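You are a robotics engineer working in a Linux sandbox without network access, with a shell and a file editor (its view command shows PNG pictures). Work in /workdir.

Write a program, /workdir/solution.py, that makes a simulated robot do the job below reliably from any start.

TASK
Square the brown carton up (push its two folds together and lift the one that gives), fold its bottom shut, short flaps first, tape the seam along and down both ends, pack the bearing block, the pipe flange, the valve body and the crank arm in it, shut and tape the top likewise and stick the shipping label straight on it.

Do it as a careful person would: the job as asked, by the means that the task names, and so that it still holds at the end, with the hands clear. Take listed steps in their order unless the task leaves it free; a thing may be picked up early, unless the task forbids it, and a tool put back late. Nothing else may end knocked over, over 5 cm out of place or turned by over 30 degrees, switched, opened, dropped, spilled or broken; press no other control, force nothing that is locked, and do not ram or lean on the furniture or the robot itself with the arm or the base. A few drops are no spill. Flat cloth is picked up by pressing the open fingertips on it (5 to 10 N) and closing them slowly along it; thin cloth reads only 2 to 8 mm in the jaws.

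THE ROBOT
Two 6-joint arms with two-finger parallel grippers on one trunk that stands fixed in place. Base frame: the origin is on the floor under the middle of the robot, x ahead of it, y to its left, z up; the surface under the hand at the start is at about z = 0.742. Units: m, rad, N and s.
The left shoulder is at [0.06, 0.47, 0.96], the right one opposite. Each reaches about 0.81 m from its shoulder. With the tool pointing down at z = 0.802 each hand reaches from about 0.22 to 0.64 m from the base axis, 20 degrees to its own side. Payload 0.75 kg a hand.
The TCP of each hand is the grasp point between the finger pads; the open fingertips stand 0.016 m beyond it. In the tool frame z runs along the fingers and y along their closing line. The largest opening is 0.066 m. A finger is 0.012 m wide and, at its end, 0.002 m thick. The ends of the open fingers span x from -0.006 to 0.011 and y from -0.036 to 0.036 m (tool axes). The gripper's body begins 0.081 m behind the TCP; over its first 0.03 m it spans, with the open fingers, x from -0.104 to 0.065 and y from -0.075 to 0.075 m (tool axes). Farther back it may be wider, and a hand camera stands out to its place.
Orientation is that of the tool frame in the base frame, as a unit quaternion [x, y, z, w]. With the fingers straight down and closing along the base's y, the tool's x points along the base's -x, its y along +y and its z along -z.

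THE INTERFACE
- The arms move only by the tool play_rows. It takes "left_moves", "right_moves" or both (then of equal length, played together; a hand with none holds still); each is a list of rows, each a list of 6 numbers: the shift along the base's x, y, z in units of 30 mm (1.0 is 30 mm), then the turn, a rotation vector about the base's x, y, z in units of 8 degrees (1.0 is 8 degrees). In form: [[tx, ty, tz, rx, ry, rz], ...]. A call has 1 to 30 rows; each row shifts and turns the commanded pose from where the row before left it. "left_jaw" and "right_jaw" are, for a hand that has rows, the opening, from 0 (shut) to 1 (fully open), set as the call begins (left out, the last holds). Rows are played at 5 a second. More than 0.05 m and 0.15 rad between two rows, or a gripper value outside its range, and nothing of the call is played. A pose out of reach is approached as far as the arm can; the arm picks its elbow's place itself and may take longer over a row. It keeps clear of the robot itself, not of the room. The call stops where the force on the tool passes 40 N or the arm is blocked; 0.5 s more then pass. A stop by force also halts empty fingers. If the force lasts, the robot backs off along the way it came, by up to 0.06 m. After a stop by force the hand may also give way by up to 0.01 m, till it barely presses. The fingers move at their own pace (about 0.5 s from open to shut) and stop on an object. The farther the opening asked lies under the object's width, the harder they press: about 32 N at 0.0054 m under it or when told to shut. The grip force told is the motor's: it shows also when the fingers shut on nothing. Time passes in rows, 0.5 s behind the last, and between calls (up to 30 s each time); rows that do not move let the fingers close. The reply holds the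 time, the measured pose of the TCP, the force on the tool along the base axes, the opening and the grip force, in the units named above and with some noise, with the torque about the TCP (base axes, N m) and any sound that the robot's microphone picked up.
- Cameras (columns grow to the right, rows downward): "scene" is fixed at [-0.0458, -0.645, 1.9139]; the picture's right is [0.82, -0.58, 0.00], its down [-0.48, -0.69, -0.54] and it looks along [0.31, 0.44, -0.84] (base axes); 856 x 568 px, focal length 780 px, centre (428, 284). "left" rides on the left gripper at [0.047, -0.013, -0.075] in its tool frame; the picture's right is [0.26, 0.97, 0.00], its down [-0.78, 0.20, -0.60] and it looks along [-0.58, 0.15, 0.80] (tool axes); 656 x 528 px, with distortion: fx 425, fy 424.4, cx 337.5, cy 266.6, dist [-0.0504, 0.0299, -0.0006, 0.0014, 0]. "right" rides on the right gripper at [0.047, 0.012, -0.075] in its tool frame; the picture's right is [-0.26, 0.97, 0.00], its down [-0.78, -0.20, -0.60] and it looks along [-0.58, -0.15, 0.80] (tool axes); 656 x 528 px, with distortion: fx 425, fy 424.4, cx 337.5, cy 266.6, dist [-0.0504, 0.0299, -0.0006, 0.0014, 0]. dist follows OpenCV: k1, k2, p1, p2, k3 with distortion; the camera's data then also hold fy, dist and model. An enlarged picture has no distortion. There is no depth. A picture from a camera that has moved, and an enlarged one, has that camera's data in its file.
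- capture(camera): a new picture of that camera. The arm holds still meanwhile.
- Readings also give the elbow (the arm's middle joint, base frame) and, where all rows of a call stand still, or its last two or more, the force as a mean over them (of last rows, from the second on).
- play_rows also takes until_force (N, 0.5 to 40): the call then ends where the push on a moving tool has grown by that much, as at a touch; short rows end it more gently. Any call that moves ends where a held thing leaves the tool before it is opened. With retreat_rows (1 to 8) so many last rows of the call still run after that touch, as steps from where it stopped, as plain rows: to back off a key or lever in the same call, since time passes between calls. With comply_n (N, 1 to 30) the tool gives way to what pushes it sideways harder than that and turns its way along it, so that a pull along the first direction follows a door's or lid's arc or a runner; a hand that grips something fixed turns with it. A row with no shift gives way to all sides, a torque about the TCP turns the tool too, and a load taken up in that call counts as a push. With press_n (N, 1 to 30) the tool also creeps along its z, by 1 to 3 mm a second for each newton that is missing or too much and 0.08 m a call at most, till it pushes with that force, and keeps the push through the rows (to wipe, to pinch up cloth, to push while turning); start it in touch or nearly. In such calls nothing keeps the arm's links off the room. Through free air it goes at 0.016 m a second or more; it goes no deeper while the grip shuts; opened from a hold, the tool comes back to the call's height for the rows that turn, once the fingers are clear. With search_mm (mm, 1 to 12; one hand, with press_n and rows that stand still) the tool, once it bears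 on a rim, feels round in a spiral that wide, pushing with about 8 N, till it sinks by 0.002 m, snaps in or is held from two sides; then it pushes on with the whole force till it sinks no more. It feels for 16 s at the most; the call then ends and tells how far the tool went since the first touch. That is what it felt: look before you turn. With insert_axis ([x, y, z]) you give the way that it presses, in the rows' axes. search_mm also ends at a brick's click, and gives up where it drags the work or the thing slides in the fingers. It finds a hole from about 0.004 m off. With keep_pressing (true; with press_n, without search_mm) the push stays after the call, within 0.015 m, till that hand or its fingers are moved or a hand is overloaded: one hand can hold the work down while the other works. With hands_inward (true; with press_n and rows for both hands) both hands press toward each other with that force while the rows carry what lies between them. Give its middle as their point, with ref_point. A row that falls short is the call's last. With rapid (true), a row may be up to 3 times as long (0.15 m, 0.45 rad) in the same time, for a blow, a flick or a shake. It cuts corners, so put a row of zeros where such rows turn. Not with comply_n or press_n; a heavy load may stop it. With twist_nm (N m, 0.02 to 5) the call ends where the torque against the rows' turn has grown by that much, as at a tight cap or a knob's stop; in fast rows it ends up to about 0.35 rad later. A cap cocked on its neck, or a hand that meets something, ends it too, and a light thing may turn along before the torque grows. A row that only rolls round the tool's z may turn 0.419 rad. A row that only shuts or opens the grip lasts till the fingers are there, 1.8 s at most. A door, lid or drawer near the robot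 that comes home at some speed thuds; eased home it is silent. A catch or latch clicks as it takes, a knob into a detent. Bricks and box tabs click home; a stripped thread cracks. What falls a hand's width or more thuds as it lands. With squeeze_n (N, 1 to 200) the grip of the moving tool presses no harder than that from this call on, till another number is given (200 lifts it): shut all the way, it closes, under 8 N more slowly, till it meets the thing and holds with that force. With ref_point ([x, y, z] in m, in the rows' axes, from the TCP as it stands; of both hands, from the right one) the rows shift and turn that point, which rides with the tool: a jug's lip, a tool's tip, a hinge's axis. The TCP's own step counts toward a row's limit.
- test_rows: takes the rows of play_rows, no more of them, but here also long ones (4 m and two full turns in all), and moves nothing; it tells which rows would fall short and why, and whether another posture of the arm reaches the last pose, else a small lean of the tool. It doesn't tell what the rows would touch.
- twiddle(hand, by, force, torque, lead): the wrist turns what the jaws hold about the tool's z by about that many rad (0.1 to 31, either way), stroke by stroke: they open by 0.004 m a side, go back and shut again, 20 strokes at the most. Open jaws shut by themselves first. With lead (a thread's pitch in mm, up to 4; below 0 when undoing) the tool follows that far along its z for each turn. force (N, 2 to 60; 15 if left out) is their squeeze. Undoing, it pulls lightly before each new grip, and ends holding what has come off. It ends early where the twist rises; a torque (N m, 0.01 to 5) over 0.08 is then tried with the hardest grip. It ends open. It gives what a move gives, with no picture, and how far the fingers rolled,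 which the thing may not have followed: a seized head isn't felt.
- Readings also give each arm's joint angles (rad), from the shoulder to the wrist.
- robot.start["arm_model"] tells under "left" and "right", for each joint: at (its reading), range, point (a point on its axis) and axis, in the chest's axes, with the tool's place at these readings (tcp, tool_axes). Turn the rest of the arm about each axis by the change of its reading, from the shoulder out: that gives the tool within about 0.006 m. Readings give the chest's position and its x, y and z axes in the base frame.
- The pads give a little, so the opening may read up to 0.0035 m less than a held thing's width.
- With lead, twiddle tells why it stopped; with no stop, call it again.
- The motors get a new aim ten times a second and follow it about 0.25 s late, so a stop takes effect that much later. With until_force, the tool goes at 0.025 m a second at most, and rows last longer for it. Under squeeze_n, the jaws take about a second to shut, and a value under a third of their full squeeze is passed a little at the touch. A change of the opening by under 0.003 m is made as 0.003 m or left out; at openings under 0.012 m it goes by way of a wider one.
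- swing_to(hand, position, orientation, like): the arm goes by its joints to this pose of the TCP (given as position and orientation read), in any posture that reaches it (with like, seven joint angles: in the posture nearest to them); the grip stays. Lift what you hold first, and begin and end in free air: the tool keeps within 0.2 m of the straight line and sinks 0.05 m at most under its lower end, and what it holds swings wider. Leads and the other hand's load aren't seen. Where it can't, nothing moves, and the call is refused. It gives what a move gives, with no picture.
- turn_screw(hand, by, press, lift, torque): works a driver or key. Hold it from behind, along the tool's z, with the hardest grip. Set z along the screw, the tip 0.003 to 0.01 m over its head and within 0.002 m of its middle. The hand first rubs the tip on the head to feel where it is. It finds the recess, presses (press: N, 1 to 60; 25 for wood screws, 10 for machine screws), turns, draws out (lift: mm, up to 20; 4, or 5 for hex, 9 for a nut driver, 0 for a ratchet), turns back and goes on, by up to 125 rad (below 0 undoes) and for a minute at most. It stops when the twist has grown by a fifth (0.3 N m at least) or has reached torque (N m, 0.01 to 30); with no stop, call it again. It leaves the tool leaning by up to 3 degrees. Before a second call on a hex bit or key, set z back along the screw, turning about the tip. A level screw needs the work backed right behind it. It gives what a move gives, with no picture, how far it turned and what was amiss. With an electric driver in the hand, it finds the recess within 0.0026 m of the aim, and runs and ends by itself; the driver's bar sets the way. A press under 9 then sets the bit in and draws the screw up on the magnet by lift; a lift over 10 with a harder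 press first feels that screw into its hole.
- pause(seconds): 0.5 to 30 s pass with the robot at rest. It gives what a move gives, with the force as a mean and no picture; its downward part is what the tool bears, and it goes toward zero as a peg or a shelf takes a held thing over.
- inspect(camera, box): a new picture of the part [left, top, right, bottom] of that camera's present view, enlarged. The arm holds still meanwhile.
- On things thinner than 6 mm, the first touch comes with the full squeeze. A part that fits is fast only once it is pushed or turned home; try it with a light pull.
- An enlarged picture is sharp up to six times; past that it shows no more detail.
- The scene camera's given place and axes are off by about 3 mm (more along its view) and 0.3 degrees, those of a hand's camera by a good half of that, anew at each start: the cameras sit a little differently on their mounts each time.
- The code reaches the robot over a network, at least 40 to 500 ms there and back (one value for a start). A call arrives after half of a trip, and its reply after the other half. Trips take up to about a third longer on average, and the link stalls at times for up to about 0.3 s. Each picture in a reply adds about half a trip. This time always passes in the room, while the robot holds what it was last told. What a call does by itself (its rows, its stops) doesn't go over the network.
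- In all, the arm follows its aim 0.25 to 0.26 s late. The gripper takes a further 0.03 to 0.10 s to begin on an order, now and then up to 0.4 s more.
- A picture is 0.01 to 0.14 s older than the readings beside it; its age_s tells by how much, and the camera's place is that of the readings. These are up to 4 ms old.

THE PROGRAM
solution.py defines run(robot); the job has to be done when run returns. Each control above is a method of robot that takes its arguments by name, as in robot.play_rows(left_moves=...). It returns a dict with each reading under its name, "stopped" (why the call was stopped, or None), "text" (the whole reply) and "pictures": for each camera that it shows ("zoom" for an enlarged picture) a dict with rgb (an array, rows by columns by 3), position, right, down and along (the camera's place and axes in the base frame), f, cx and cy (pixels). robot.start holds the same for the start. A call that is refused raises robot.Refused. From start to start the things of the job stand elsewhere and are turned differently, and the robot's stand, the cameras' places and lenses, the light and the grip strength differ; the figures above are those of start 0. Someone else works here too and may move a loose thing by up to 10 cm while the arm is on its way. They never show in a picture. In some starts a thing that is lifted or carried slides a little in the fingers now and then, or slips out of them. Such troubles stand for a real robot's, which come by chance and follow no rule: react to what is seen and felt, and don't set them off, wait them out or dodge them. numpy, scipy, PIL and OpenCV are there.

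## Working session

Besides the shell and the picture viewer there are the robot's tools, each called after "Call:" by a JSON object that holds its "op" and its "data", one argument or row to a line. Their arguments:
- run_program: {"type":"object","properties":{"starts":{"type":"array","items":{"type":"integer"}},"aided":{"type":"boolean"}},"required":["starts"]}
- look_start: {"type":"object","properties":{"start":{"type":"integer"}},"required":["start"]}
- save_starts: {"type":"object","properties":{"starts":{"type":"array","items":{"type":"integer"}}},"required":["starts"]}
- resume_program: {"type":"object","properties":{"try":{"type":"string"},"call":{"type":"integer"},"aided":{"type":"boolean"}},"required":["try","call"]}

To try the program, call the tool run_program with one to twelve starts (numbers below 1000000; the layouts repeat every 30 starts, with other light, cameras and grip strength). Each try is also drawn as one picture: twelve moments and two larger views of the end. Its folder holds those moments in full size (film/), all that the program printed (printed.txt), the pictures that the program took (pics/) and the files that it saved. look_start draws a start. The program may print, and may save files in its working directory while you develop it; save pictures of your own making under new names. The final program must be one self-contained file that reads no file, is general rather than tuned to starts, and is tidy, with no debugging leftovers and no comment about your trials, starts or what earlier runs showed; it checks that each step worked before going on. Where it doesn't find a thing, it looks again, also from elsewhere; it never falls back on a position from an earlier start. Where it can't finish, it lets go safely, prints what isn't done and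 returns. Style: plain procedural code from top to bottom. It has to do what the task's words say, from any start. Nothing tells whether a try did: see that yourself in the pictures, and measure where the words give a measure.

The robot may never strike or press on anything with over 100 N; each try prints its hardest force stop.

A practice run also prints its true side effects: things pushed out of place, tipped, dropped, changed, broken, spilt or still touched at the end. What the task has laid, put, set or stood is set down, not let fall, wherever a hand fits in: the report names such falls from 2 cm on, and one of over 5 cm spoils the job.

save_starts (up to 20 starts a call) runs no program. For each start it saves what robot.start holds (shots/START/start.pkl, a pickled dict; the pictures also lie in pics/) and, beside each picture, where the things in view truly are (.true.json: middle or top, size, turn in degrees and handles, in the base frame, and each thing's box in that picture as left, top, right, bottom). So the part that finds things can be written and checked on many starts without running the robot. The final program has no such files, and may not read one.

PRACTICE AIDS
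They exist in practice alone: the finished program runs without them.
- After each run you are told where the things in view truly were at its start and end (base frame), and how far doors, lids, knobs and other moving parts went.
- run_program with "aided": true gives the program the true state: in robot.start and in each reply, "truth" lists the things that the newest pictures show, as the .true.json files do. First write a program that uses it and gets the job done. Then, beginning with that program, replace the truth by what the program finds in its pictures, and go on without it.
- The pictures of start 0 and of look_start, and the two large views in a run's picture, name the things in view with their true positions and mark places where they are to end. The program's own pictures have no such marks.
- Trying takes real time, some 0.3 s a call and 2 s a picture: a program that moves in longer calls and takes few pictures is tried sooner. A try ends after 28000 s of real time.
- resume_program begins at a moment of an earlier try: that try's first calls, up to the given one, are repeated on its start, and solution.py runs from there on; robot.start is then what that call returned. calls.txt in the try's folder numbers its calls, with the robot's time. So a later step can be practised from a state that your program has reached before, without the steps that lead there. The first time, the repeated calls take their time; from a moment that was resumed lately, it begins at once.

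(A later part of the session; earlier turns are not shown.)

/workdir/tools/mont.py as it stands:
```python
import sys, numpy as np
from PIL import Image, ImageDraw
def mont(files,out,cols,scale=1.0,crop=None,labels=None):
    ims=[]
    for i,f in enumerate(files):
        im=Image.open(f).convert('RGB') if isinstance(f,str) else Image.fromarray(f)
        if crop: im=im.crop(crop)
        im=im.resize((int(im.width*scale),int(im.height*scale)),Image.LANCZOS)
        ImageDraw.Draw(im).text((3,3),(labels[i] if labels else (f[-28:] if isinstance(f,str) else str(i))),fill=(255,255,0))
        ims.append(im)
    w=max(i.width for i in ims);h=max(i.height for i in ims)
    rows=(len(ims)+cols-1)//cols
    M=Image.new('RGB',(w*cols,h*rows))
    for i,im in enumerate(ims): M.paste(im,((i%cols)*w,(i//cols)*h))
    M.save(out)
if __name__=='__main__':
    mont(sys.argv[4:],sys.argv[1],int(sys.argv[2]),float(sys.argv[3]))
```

Call:
{"op": "run_program", "data": {
  "starts": [6],
  "aided": true
}}

```text
start 6: the program ran to its end; ended at 2 s after 7 calls; force stops 0; side effects: none; picture: runs/003_start6/film.png
truly, at the start (base frame, m): bearing block middle [0.341, 0.403, 0.754], turned -120.0 degrees; brown carton inside top [0.32, -0.025, 0.82], turned -77.0 degrees; pipe flange middle [0.247, -0.413, 0.756], turned 89.0 degrees; valve body middle [0.475, 0.383, 0.757], turned -3.0 degrees; crank arm middle [0.309, -0.544, 0.752], turned -86.0 degrees; shipping label middle [0.363, 0.257, 0.815], turned -91.0 degrees; label feeder middle [0.389, 0.256, 0.777], turned -91.0 degrees; brown carton left top flap middle [0.439, 0.038, 0.75], turned to 0.0 degrees (shut 90.0, open 0.0); brown carton back bottom flap middle [0.311, -0.181, 0.753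], turned to 0.0 degrees (shut 90.0, open 0.0); brown carton back wall middle [0.397, -0.161, 0.753], turned to 178.0 degrees (shut 90.0, open 0.0); brown carton left wall middle [0.356, 0.019, 0.75], turned to 2.0 degrees (shut 90.0, open 0.0); brown carton right bottom flap middle [0.322, -0.214, 0.746], turned to -0.0 degrees (shut 90.0, open 0.0); brown carton right wall middle [0.405, -0.196, 0.746], turned to 2.0 degrees (shut 90.0, open 0.0); brown carton front bottom flap middle [0.277, -0.035, 0.744], turned to 0.0 degrees (shut 90.0, open 0.0); brown carton front top flap middle [0.451, 0.005, 0.744], turned to 0.0 degrees (shut 90.0, open 0.0); brown carton left bottom flap middle [0.273, 0.0, 0.75], turned to 0.0 degrees (shut 90.0, open 0.0)
truly, at the end (base frame, m): bearing block middle [0.341, 0.403, 0.754], turned -120.0 degrees; brown carton inside top [0.32, -0.025, 0.82], turned -77.0 degrees; pipe flange middle [0.247, -0.413, 0.756], turned 89.0 degrees; valve body middle [0.475, 0.383, 0.757], turned -3.0 degrees; crank arm middle [0.309, -0.544, 0.752], turned -86.0 degrees; shipping label middle [0.363, 0.257, 0.815], turned -91.0 degrees; label feeder middle [0.389, 0.256, 0.777], turned -91.0 degrees; brown carton left top flap middle [0.439, 0.038, 0.75], turned to 0.0 degrees (shut 90.0, open 0.0); brown carton back bottom flap middle [0.311, -0.181, 0.753], turned to 0.0 degrees (shut 90.0, open 0.0); brown carton back wall middle [0.397, -0.161, 0.753], turned to 178.0 degrees (shut 90.0, open 0.0); brown carton left wall middle [0.356, 0.019, 0.75], turned to 2.0 degrees (shut 90.0, open 0.0); brown carton right bottom flap middle [0.322, -0.214, 0.746], turned to -0.0 degrees (shut 90.0, open 0.0); brown carton right wall middle [0.405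, -0.196, 0.746], turned to 2.0 degrees (shut 90.0, open 0.0); brown carton front bottom flap middle [0.277, -0.035, 0.744], turned to 0.0 degrees (shut 90.0, open 0.0); brown carton front top flap middle [0.451, 0.005, 0.744], turned to 0.0 degrees (shut 90.0, open 0.0); brown carton left bottom flap middle [0.273, 0.0, 0.75], turned to 0.0 degrees (shut 90.0, open 0.0)
truly, parts that move: brown carton left top flap turns from 90 (shut) to 0 (open) degrees: 0 at the start, 0 to 0 on the way, 0 at the end; brown carton back bottom flap turns from 90 (shut) to 0 (open) degrees: 0 at the start, 0 to 0 on the way, 0 at the end; brown carton back wall turns from 90 (shut) to 0 (open) degrees: 178 at the start, 178 to 178 on the way, 178 at the end; brown carton left wall turns from 90 (shut) to 0 (open) degrees: 2 at the start, 2 to 2 on the way, 2 at the end; brown carton right bottom flap turns from 90 (shut) to 0 (open) degrees: -0 at the start, -0 to -0 on the way, -0 at the end; brown carton right wall turns from 90 (shut) to 0 (open) degrees: 2 at the start, 2 to 2 on the way, 2 at the end; brown carton front bottom flap turns from 90 (shut) to 0 (open) degrees: 0 at the start, 0 to 0 on the way, 0 at the end; brown carton front top flap turns from 90 (shut) to 0 (open) degrees: 0 at the start, 0 to 0 on the way, 0 at the end
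12, 0.118, 0.075], 'yaw': -91.0, 'tilt': 0, 'foot_top_z': [0.74, 0.815]}
{'name': 'brown carton left top flap', 'centre': [0.439, 0.038, 0.75], 'handles': [[0.468, 0.045, 0.75]], 'moves': 'turns', 'axis': [-0.22, 0.97, -0.03], 'pivot': [0.402, 0.03, 0.75], 'now': 0.0, 'shut_open': [90.0, 0.0]}
{'name': 'brown carton back bottom flap', 'centre': [0.311, -0.181, 0.753], 'handles': [[0.29, -0.222, 0.753]], 'moves': 'turns', 'axis': [0.22, -0.97, 0.0], 'pivot': [0.348, -0.172, 0.753], 'now': 0.0, 'shut_open': [90.0, 0.0]}
{'name': 'brown carton back wall', 'centre': [0.397, -0.161, 0.753], 'moves': 'turns', 'axis': [-0.97, -0.22, 0.0], 'pivot': [0.422, -0.268, 0.751], 'now': 178.0, 'shut_open': [90.0, 0.0]}
{'name': 'brown carton left wall', 'centre': [0.356, 0.019, 0.75], 'moves': 'turns', 'axis': [-0.97, -0.22, 0.0], 'pivot': [0.373, -0.054, 0.751], 'now': 2.0, 'shut_open': [90.0, 0.0]}
{'name': 'brown carton right bottom flap', 'centre': [0.322, -0.214, 0.746], 'handles': [[0.288, -0.198, 0.746]], 'moves': 'turns', 'axis': [-0.22, 0.97, -0.03], 'pivot': [0.36, -0.206, 0.746], 'now': -0.0, 'shut_open': [90.0, 0.0]}
{'name': 'brown carton right wall', 'centre': [0.405, -0.196, 0.746], 'moves': 'turns', 'axis': [-0.97, -0.22, 0.0], 'pivot': [0.388, -0.122, 0.745], 'now': 2.0, 'shut_open': [90.0, 0.0]}
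{'name': 'brown carton front bottom flap', 'centre': [0.277, -0.035, 0.744], 'handles': [[0.24, -0.007, 0.744]], 'moves': 'turns', 'axis': [-0.22, 0.97, 0.0], 'pivot': [0.315, -0.026, 0.744], 'now': 0.0, 'shut_open': [90.0, 0.0]}
{'name': 'brown carton front top flap', 'centre': [0.451, 0.005, 0.744], 'handles': [[0.48, 0.011, 0.744]], 'moves': 'turns', 'axis': [0.22, -0.97, 0.0], 'pivot': [0.413, -0.004, 0.744], 'now': 0.0, 'shut_open': [90.0, 0.0]}
{'name': 'brown carton left bottom flap', 'centre': [0.273, 0.0, 0.75], 'handles': [[0.25, -0.03, 0.751]], 'moves': 'turns', 'axis': [0.22, -0.97, 0.03], 'pivot': [0.311, 0.009, 0.75], 'now': 0.0, 'shut_open': [90.0, 0.0]}
2.58 times; it has an f, cx and cy of its own
['Refused', '__class__', '__delattr__', '__dict__', '__dir__', '__doc__', '__eq__', '__firstlineno__', '__format__', '__ge__', '__getattr__', '__getattribute__', '__getstate__', '__gt__', '__hash__', '__init__', '__init_subclass__', '__le__', '__lt__', '__module__', '__ne__', '__new__', '__reduce__', '__reduce_ex__', '__repr__', '__setattr__', '__sizeof__', '__static_attributes__', '__str__', '__subclasshook__', '__weakref__', '_answer', '_n', 'start']
```

```bash
cd /workdir; ls runs/003_start6 runs/003_start6/*/; cat runs/003_start6/calls.txt; grep -h -o '{"name": "red tape gun[^}]*}' shots/*/pics/*.true.json | sort -u; grep -h -o '{"name": "leaflet[^}]*}' shots/*/pics/*.true.json | sort -u|head -3; cd runs/003_start6/pics; python3 /workdir/tools/mont.py /tmp/m.png 2 1 $(ls *zoom*.png | sed -n 2,5p)
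```

```text
runs/003_start6:
calls.txt
film
film.png
pics
printed.txt
solution.py

runs/003_start6/film/:
00_0s.png
01_0s.png
02_0s.png
03_0s.png
04_0s.png
05_0s.png
06_2s.png
07_2s.png
08_2s.png
09_2s.png
10_2s.png
11_2s.png

runs/003_start6/pics/:
000_left.json
000_left.png
000_right.json
000_right.png
000_scene.json
000_scene.png
001_zoom.json
001_zoom.png
002_zoom.json
002_zoom.png
003_zoom.json
003_zoom.png
004_zoom.json
004_zoom.png
005_zoom.json
005_zoom.png
006_zoom.json
006_zoom.png
007_zoom.json
007_zoom.png
1 0.2 s inspect
2 0.4 s inspect
3 0.6 s inspect
4 0.8 s inspect
5 1.0 s inspect
6 1.2 s inspect
7 1.5 s inspect
{"name": "red tape gun", "centre": [0.552, -0.399, 0.769], "size": [0.307, 0.125, 0.058], "yaw": 2.0, "tilt": 0, "foot_top_z": [0.74, 0.798], "handles": [[0.459, -0.42, 0.769]], "box": [46, 60, 303, 401]}
{"name": "red tape gun", "centre": [0.552, -0.399, 0.769], "size": [0.307, 0.125, 0.058], "yaw": 2.0, "tilt": 0, "foot_top_z": [0.74, 0.798], "handles": [[0.459, -0.42, 0.769]], "box": [498, 348, 678, 435]}
{"name": "red tape gun", "centre": [0.552, -0.399, 0.769], "size": [0.307, 0.125, 0.058], "yaw": 2.0, "tilt": 0, "foot_top_z": [0.74, 0.798], "handles": [[0.459, -0.42, 0.769]]}
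{"name": "leaflet", "centre": [0.739, 0.044, 0.873], "size": [0.42, 0.193, 0.265], "yaw": -90.0, "tilt": 0, "foot_top_z": [0.74, 1.005], "box": [-3, 297, 396, 542]}
{"name": "leaflet", "centre": [0.739, 0.044, 0.873], "size": [0.42, 0.193, 0.265], "yaw": -90.0, "tilt": 0, "foot_top_z": [0.74, 1.005], "box": [412, 295, 681, 542]}
{"name": "leaflet", "centre": [0.739, 0.044, 0.873], "size": [0.42, 0.193, 0.265], "yaw": -90.0, "tilt": 0, "foot_top_z": [0.74, 1.005], "box": [487, 84, 666, 309]}
```

View /tmp/m.png

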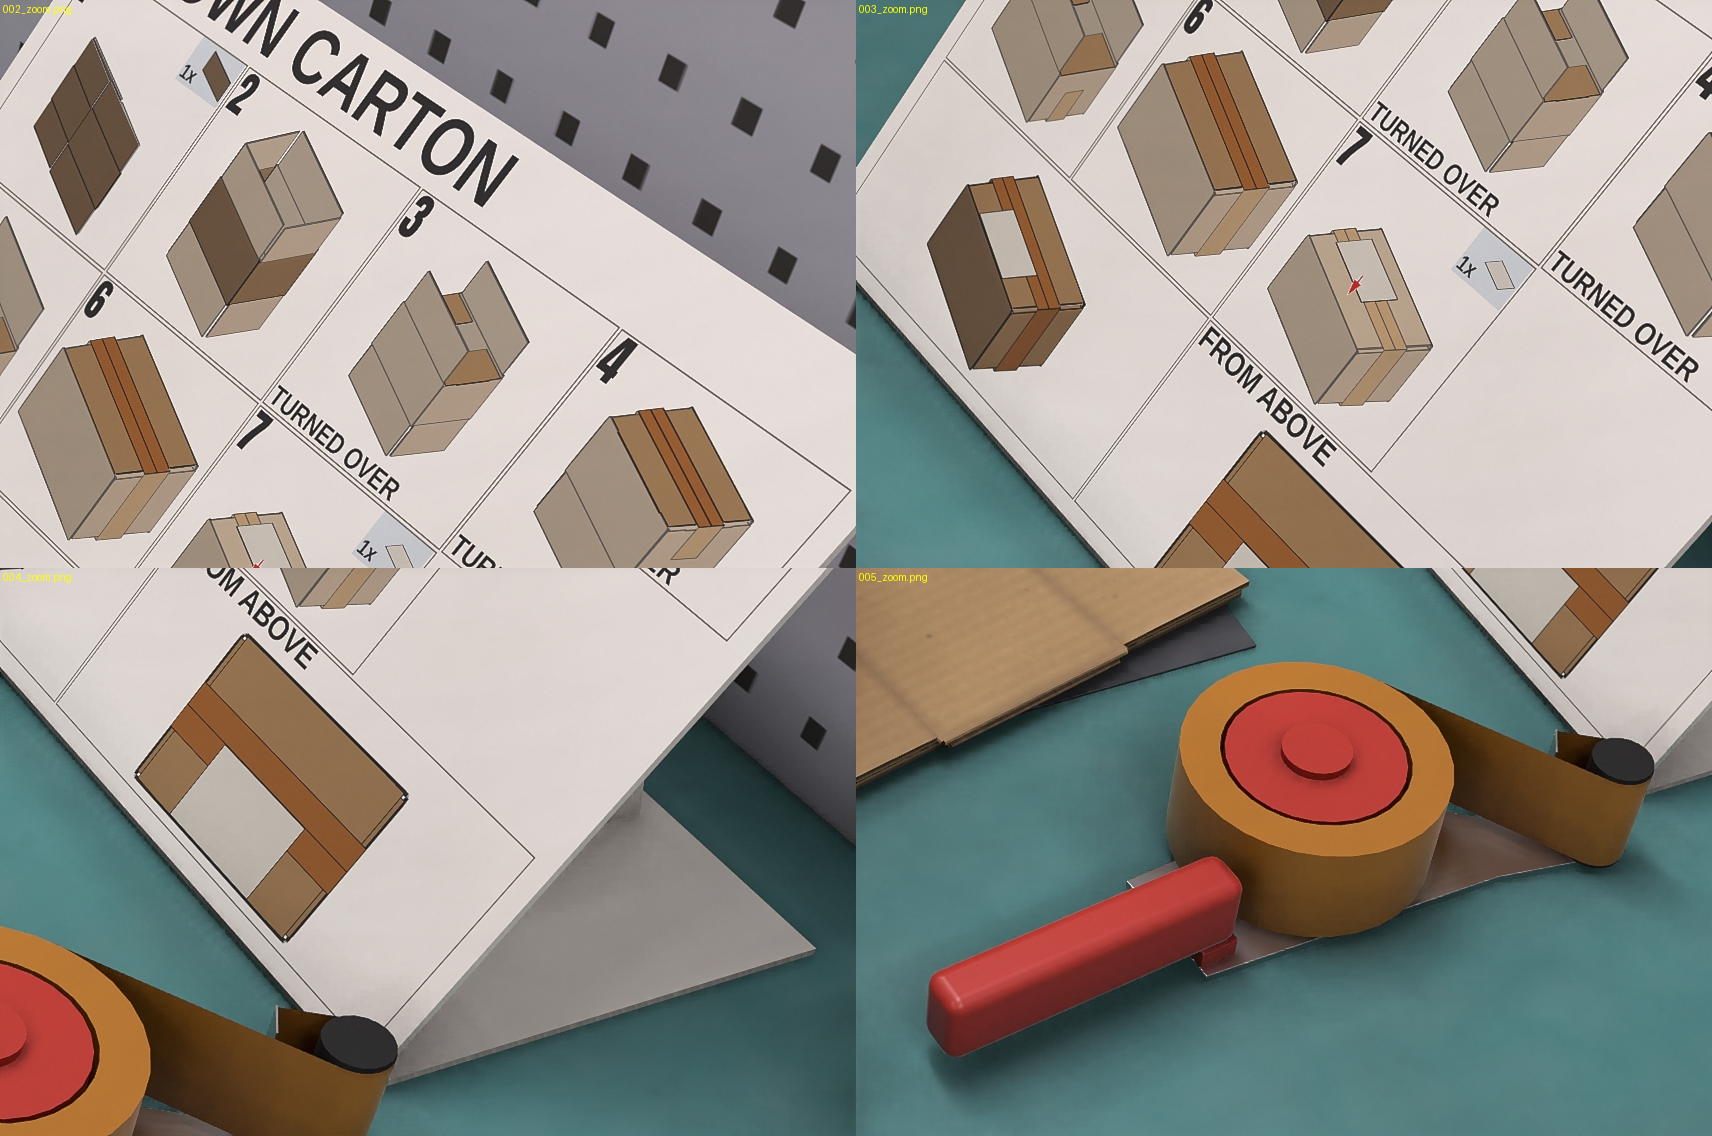

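```bash
cd /workdir/runs/003_start6/pics; python3 /workdir/tools/mont.py /tmp/m.png 2 1 001_zoom.png 006_zoom.png 007_zoom.png ../film/11_2s.png; cat 005_zoom.json; cat ../printed.txt | head -30
```

```text
{"position": [0.0679, -0.8835, 1.437], "right": [0.9344, -0.3562, 0.0], "down": [-0.2473, -0.6488, -0.7197], "along": [0.2563, 0.6725, -0.6943], "f": 2257.7, "cx": -72.4, "cy": 116.1, "age_s": 0.04}dict_keys(['stopped', 'text', 't', 'left_position', 'left_orientation', 'left_contact_force', 'left_torque', 'left_grip_width', 'left_grasp_force', 'left_joint angles', 'left_elbow', 'right_position', 'right_orientation', 'right_contact_force', 'right_torque', 'right_grip_width', 'right_grasp_force', 'right_joint angles', 'right_elbow', 'chest position', 'chest axes', 'truth', 'pictures', 'arm_model'])
{'name': 'bearing block', 'centre': [0.341, 0.403, 0.754], 'size': [0.084, 0.028, 0.041], 'yaw': -120.0, 'tilt': 92, 'foot_top_z': [0.739, 0.768]}
{'name': 'brown carton inside', 'top': [0.32, -0.025, 0.82], 'size': [0.208, 0.138], 'yaw': -77.0}
{'name': 'pipe flange', 'centre': [0.247, -0.413, 0.756], 'size': [0.076, 0.044, 0.032], 'yaw': 89.0, 'tilt': 0, 'foot_top_z': [0.74, 0.772]}
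{'name': 'valve body', 'centre': [0.475, 0.383, 0.757], 'size': [0.072, 0.036, 0.034], 'yaw': -3.0, 'tilt': 0, 'foot_top_z': [0.74, 0.774]}
{'name': 'crank arm', 'centre': [0.309, -0.544, 0.752], 'size': [0.09, 0.029, 0.024], 'yaw': -86.0, 'tilt': 0, 'foot_top_z': [0.74, 0.764]}
{'name': 'shipping label', 'centre': [0.363, 0.257, 0.815], 'size': [0.076, 0.114, 0.0], 'yaw': -91.0, 'tilt': 0, 'foot_top_z': [0.814, 0.816]}
{'name': 'label feeder', 'centre': [0.389, 0.256, 0.777], 'size': [0.12, 0.118, 0.075], 'yaw': -91.0, 'tilt': 0, 'foot_top_z': [0.74, 0.815]}
{'name': 'brown carton left top flap', 'centre': [0.439, 0.038, 0.75], 'handles': [[0.468, 0.045, 0.75]], 'moves': 'turns', 'axis': [-0.22, 0.97, -0.03], 'pivot': [0.402, 0.03, 0.75], 'now': 0.0, 'shut_open': [90.0, 0.0]}
{'name': 'brown carton back bottom flap', 'centre': [0.311, -0.181, 0.753], 'handles': [[0.29, -0.222, 0.753]], 'moves': 'turns', 'axis': [0.22, -0.97, 0.0], 'pivot': [0.348, -0.172, 0.753], 'now': 0.0, 'shut_open': [90.0, 0.0]}
{'name': 'brown carton back wall', 'centre': [0.397, -0.161, 0.753], 'moves': 'turns', 'axis': [-0.97, -0.22, 0.0], 'pivot': [0.422, -0.268, 0.751], 'now': 178.0, 'shut_open': [90.0, 0.0]}
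{'name': 'brown carton left wall', 'centre': [0.356, 0.019, 0.75], 'moves': 'turns', 'axis': [-0.97, -0.22, 0.0], 'pivot': [0.373, -0.054, 0.751], 'now': 2.0, 'shut_open': [90.0, 0.0]}
{'name': 'brown carton right bottom flap', 'centre': [0.322, -0.214, 0.746], 'handles': [[0.288, -0.198, 0.746]], 'moves': 'turns', 'axis': [-0.22, 0.97, -0.03], 'pivot': [0.36, -0.206, 0.746], 'now': -0.0, 'shut_open': [90.0, 0.0]}
{'name': 'brown carton right wall', 'centre': [0.405, -0.196, 0.746], 'moves': 'turns', 'axis': [-0.97, -0.22, 0.0], 'pivot': [0.388, -0.122, 0.745], 'now': 2.0, 'shut_open': [90.0, 0.0]}
{'name': 'brown carton front bottom flap', 'centre': [0.277, -0.035, 0.744], 'handles': [[0.24, -0.007, 0.744]], 'moves': 'turns', 'axis': [-0.22, 0.97, 0.0], 'pivot': [0.315, -0.026, 0.744], 'now': 0.0, 'shut_open': [90.0, 0.0]}
{'name': 'brown carton front top flap', 'centre': [0.451, 0.005, 0.744], 'handles': [[0.48, 0.011, 0.744]], 'moves': 'turns', 'axis': [0.22, -0.97, 0.0], 'pivot': [0.413, -0.004, 0.744], 'now': 0.0, 'shut_open': [90.0, 0.0]}
{'name': 'brown carton left bottom flap', 'centre': [0.273, 0.0, 0.75], 'handles': [[0.25, -0.03, 0.751]], 'moves': 'turns', 'axis': [0.22, -0.97, 0.03], 'pivot': [0.311, 0.009, 0.75], 'now': 0.0, 'shut_open': [90.0, 0.0]}
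2.58 times; it has an f, cx and cy of its own
['Refused', '__class__', '__delattr__', '__dict__', '__dir__', '__doc__', '__eq__', '__firstlineno__', '__format__', '__ge__', '__getattr__', '__getattribute__', '__getstate__', '__gt__', '__hash__', '__init__', '__init_subclass__', '__le__', '__lt__', '__module__', '__ne__', '__new__', '__reduce__', '__reduce_ex__', '__repr__', '__setattr__', '__sizeof__', '__static_attributes__', '__str__', '__subclasshook__', '__weakref__', '_answer', '_n', 'start']
```

View /tmp/m.png

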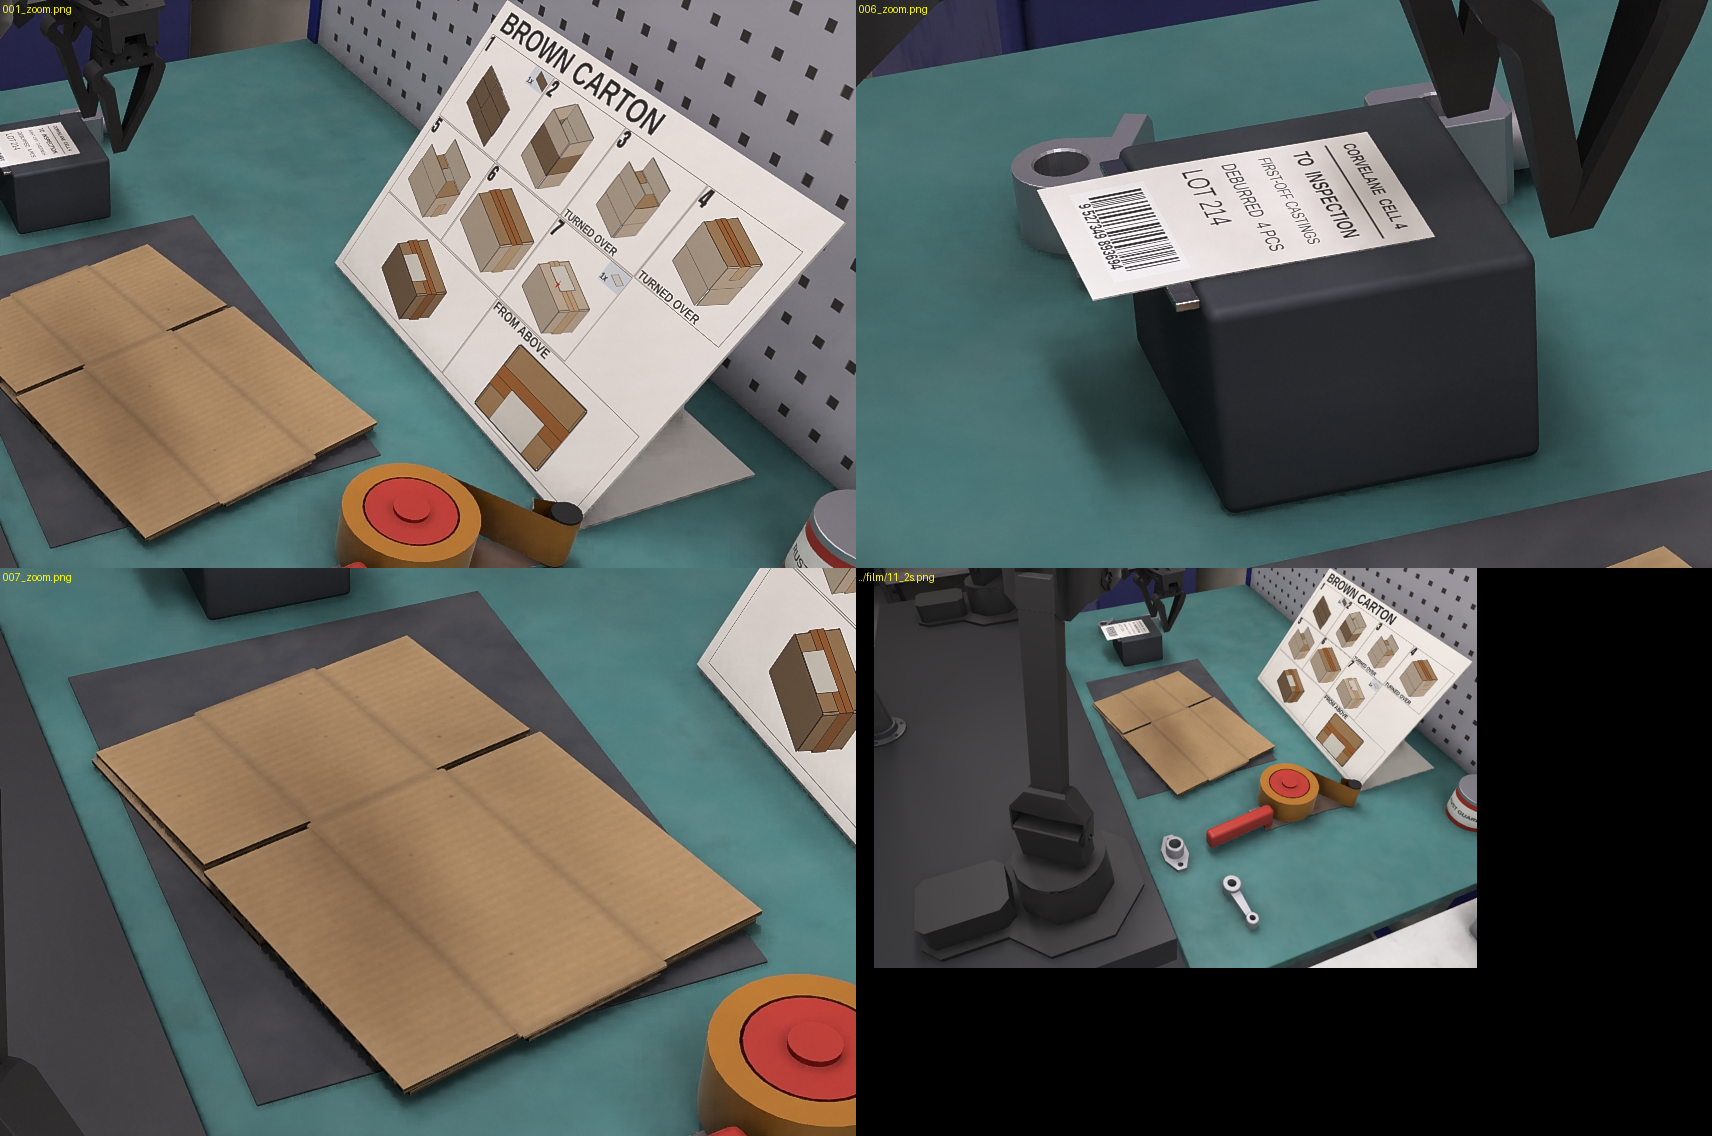

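View /workdir/runs/003_start6/film.png

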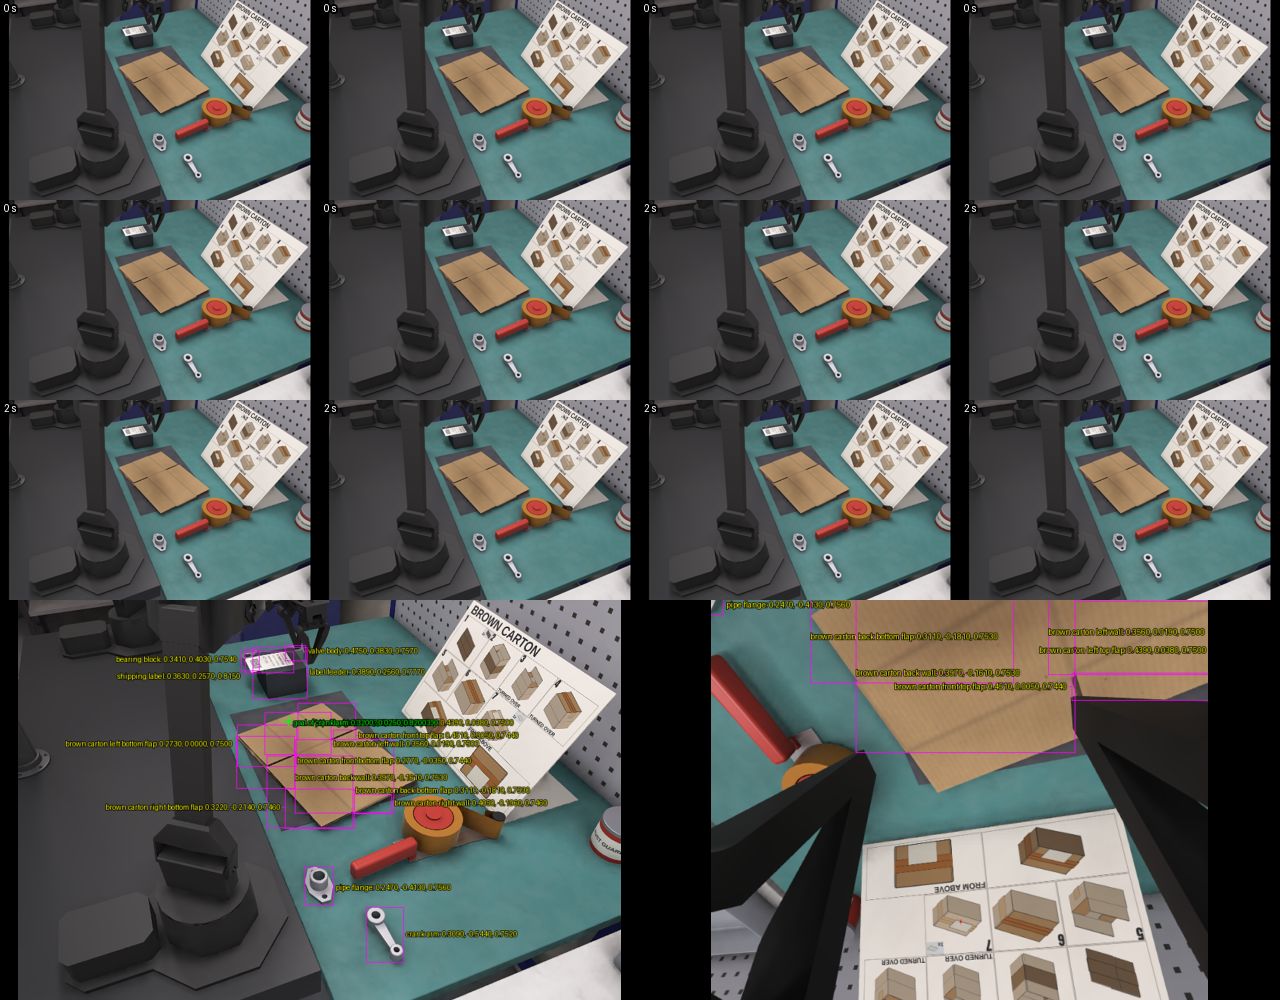

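```bash
cd /workdir; cat > tools/topdown.py <<'E'
import pickle,sys,numpy as np,cv2
sys.path.insert(0,'/workdir/tools')
from mont import mont
def topdown(p,z=0.742,x0=0.05,x1=0.95,y0=-0.75,y1=0.7,res=0.003):
    xs=np.arange(x1,x0,-res);ys=np.arange(y1,y0,-res)
    X,Y=np.meshgrid(xs,ys,indexing='ij')
    P=np.stack([X,Y,np.full_like(X,z)],-1)-p['position']
    d=P@p['along'];u=P@p['right']/d*p['f']+p['cx'];v=P@p['down']/d*p['f']+p['cy']
    im=cv2.remap(p['rgb'],u.astype('f4'),v.astype('f4'),cv2.INTER_LINEAR)
    for x in np.arange(0.1,0.95,0.1):
        for y in np.arange(-0.7,0.71,0.1):
            cv2.circle(im,(int((y1-y)/res),int((x1-x)/res)),2 if abs(y)<0.01 or abs(x-0.4)<0.01 else 1,(255,0,255),-1)
    return im
if __name__=='__main__':
    ss=[int(a) for a in sys.argv[1:]]
    mont([topdown(pickle.load(open(f'/workdir/shots/{s}/start.pkl','rb'))['pictures']['scene']) for s in ss],'/tmp/m.png',4,1,labels=[str(s) for s in ss])
E
python3 tools/topdown.py 1 2 4 5 6 7 9 12 15 16 18 21 22 25 27 28
```

```text
(no output)
```

View /tmp/m.png

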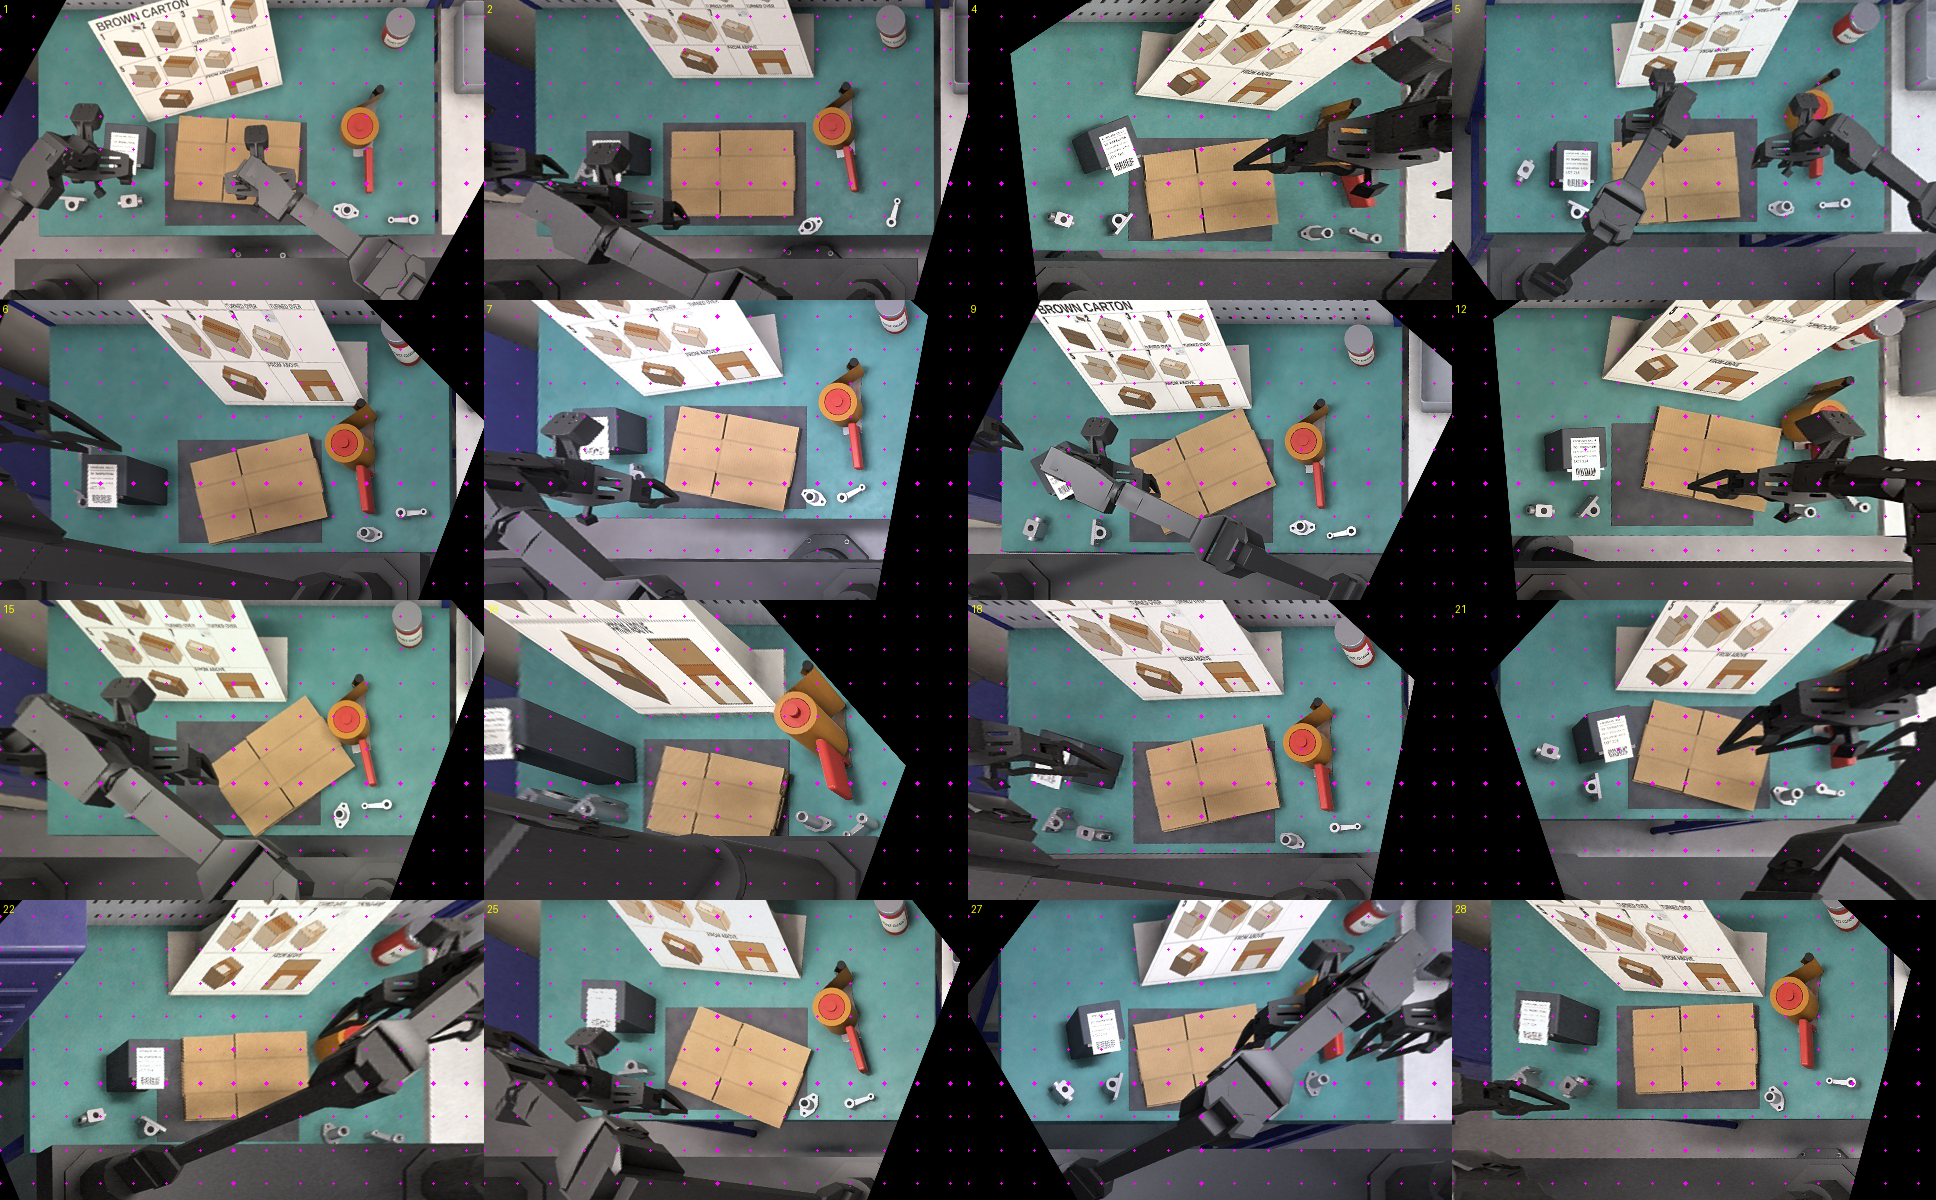

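```bash
cd /workdir
cat > solution.py <<'E'
import numpy as np, os, pickle, time
from scipy.spatial.transform import Rotation as Rot
def run(robot):
    f=open('log.txt','w')
    def L(*a): print(*a,file=f,flush=True)
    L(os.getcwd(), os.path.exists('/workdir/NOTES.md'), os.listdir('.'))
    def show(r,h='right'):
        L(r['t'],r[h+'_position'],r[h+'_orientation'],r[h+'_contact_force'],r[h+'_torque'],r[h+'_grip_width'],r['stopped'],list(r['pictures']))
    show(robot.start)
    t=time.time()
    r=robot.play_rows(right_moves=[[0,0,0,0,0,0]]);show(r);L(r['text']);L(r.keys())
    for i in range(4):
        r=robot.play_rows(right_moves=[[0,0,0,0,0,0]]);show(r)
    for k in range(3):
        r=robot.play_rows(right_moves=[[1,0,0,0,0,0]]*3);show(r)
        r=robot.play_rows(right_moves=[[-1,0,0,0,0,0]]*3);show(r)
    for k in range(10):
        r=robot.play_rows(right_moves=[[0,0,-1/30,0,0,0]]);show(r)
    for k in range(10):
        r=robot.play_rows(right_moves=[[0,0,1/30,0,0,0]]);show(r)
    for k in range(10):
        r=robot.play_rows(right_moves=[[0,1/30,0,0,0,0]]);show(r)
    for k in range(10):
        r=robot.play_rows(right_moves=[[0,-1/30,0,0,0,0]]);show(r)
    L(time.time()-t)
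    r=robot.test_rows(right_moves=[[10,10,0,0,0,0]]);L(r)
    r=robot.pause(seconds=10);show(r)
    L(time.time()-t)
E
```

```text
(no output)
```

Call:
{"op": "run_program", "data": {
  "starts": [7]
}}

```text
start 7: the program ran to its end; ended at 59 s after 53 calls; force stops 0; side effects: none; picture: runs/004_start7/film.png
truly, at the start (base frame, m): brown carton middle [0.488, 0.025, 0.744], turned -101.0 degrees; bearing block middle [0.414, 0.215, 0.754], turned -1.0 degrees; brown carton inside top [0.444, 0.034, 0.82], turned -101.0 degrees; pipe flange middle [0.358, -0.292, 0.757], turned 63.0 degrees; crank arm middle [0.371, -0.409, 0.752], turned -62.0 degrees; shipping label middle [0.511, 0.274, 0.815], turned -88.0 degrees; brown carton back bottom flap middle [0.373, -0.106, 0.753], turned to 0.0 degrees (shut 90.0, open 0.0); brown carton right bottom flap middle [0.371, -0.141, 0.746], turned to -0.0 degrees (shut 90.0, open 0.0); brown carton back wall middle [0.46, -0.122, 0.753], turned to 178.0 degrees (shut 90.0, open 0.0); brown carton right wall middle [0.454, -0.157, 0.746], turned to 2.0 degrees (shut 90.0, open 0.0); brown carton left bottom flap middle [0.411, 0.076, 0.75], turned to 0.0 degrees (shut 90.0, open 0.0); brown carton front bottom flap middle [0.401, 0.042, 0.744], turned to 0.0 degrees (shut 90.0, open 0.0); brown carton back top flap middle [0.548, -0.138, 0.753], turned to 0.0 degrees (shut 90.0, open 0.0); brown carton right top flap middle [0.537, -0.172, 0.746], turned to -0.0 degrees (shut 90.0, open 0.0); brown carton left wall middle [0.495, 0.06, 0.75], turned to 2.0 degrees (shut 90.0, open 0.0); label feeder middle [0.537, 0.275, 0.777], turned -88.0 degrees
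truly, at the end (base frame, m): brown carton middle [0.488, 0.025, 0.744], turned -101.0 degrees; bearing block middle [0.414, 0.215, 0.754], turned -1.0 degrees; brown carton inside top [0.444, 0.034, 0.82], turned -101.0 degrees; pipe flange middle [0.358, -0.292, 0.757], turned 63.0 degrees; crank arm middle [0.371, -0.409, 0.752], turned -62.0 degrees; shipping label middle [0.511, 0.274, 0.815], turned -88.0 degrees; brown carton back bottom flap middle [0.373, -0.106, 0.753], turned to 0.0 degrees (shut 90.0, open 0.0); brown carton right bottom flap middle [0.371, -0.141, 0.746], turned to -0.0 degrees (shut 90.0, open 0.0); brown carton back wall middle [0.46, -0.122, 0.753], turned to 178.0 degrees (shut 90.0, open 0.0); brown carton right wall middle [0.454, -0.157, 0.746], turned to 2.0 degrees (shut 90.0, open 0.0); brown carton left bottom flap middle [0.411, 0.076, 0.75], turned to 0.0 degrees (shut 90.0, open 0.0); brown carton front bottom flap middle [0.401, 0.042, 0.744], turned to 0.0 degrees (shut 90.0, open 0.0); brown carton back top flap middle [0.548, -0.138, 0.753], turned to 0.0 degrees (shut 90.0, open 0.0); brown carton right top flap middle [0.537, -0.172, 0.746], turned to -0.0 degrees (shut 90.0, open 0.0); brown carton left wall middle [0.495, 0.06, 0.75], turned to 2.0 degrees (shut 90.0, open 0.0); label feeder middle [0.537, 0.275, 0.777], turned -88.0 degrees
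truly, parts that move: brown carton back bottom flap turns from 90 (shut) to 0 (open) degrees: 0 at the start, 0 to 0 on the way, 0 at the end; brown carton right bottom flap turns from 90 (shut) to 0 (open) degrees: -0 at the start, -0 to -0 on the way, -0 at the end; brown carton back wall turns from 90 (shut) to 0 (open) degrees: 178 at the start, 178 to 178 on the way, 178 at the end; brown carton right wall turns from 90 (shut) to 0 (open) degrees: 2 at the start, 2 to 2 on the way, 2 at the end; brown carton left bottom flap turns from 90 (shut) to 0 (open) degrees: 0 at the start, 0 to 0 on the way, 0 at the end; brown carton front bottom flap turns from 90 (shut) to 0 (open) degrees: 0 at the start, 0 to 0 on the way, 0 at the end; brown carton back top flap turns from 90 (shut) to 0 (open) degrees: 0 at the start, 0 to 0 on the way, 0 at the end; brown carton right top flap turns from 90 (shut) to 0 (open) degrees: -0 at the start, -0 to -0 on the way, -0 at the end
```

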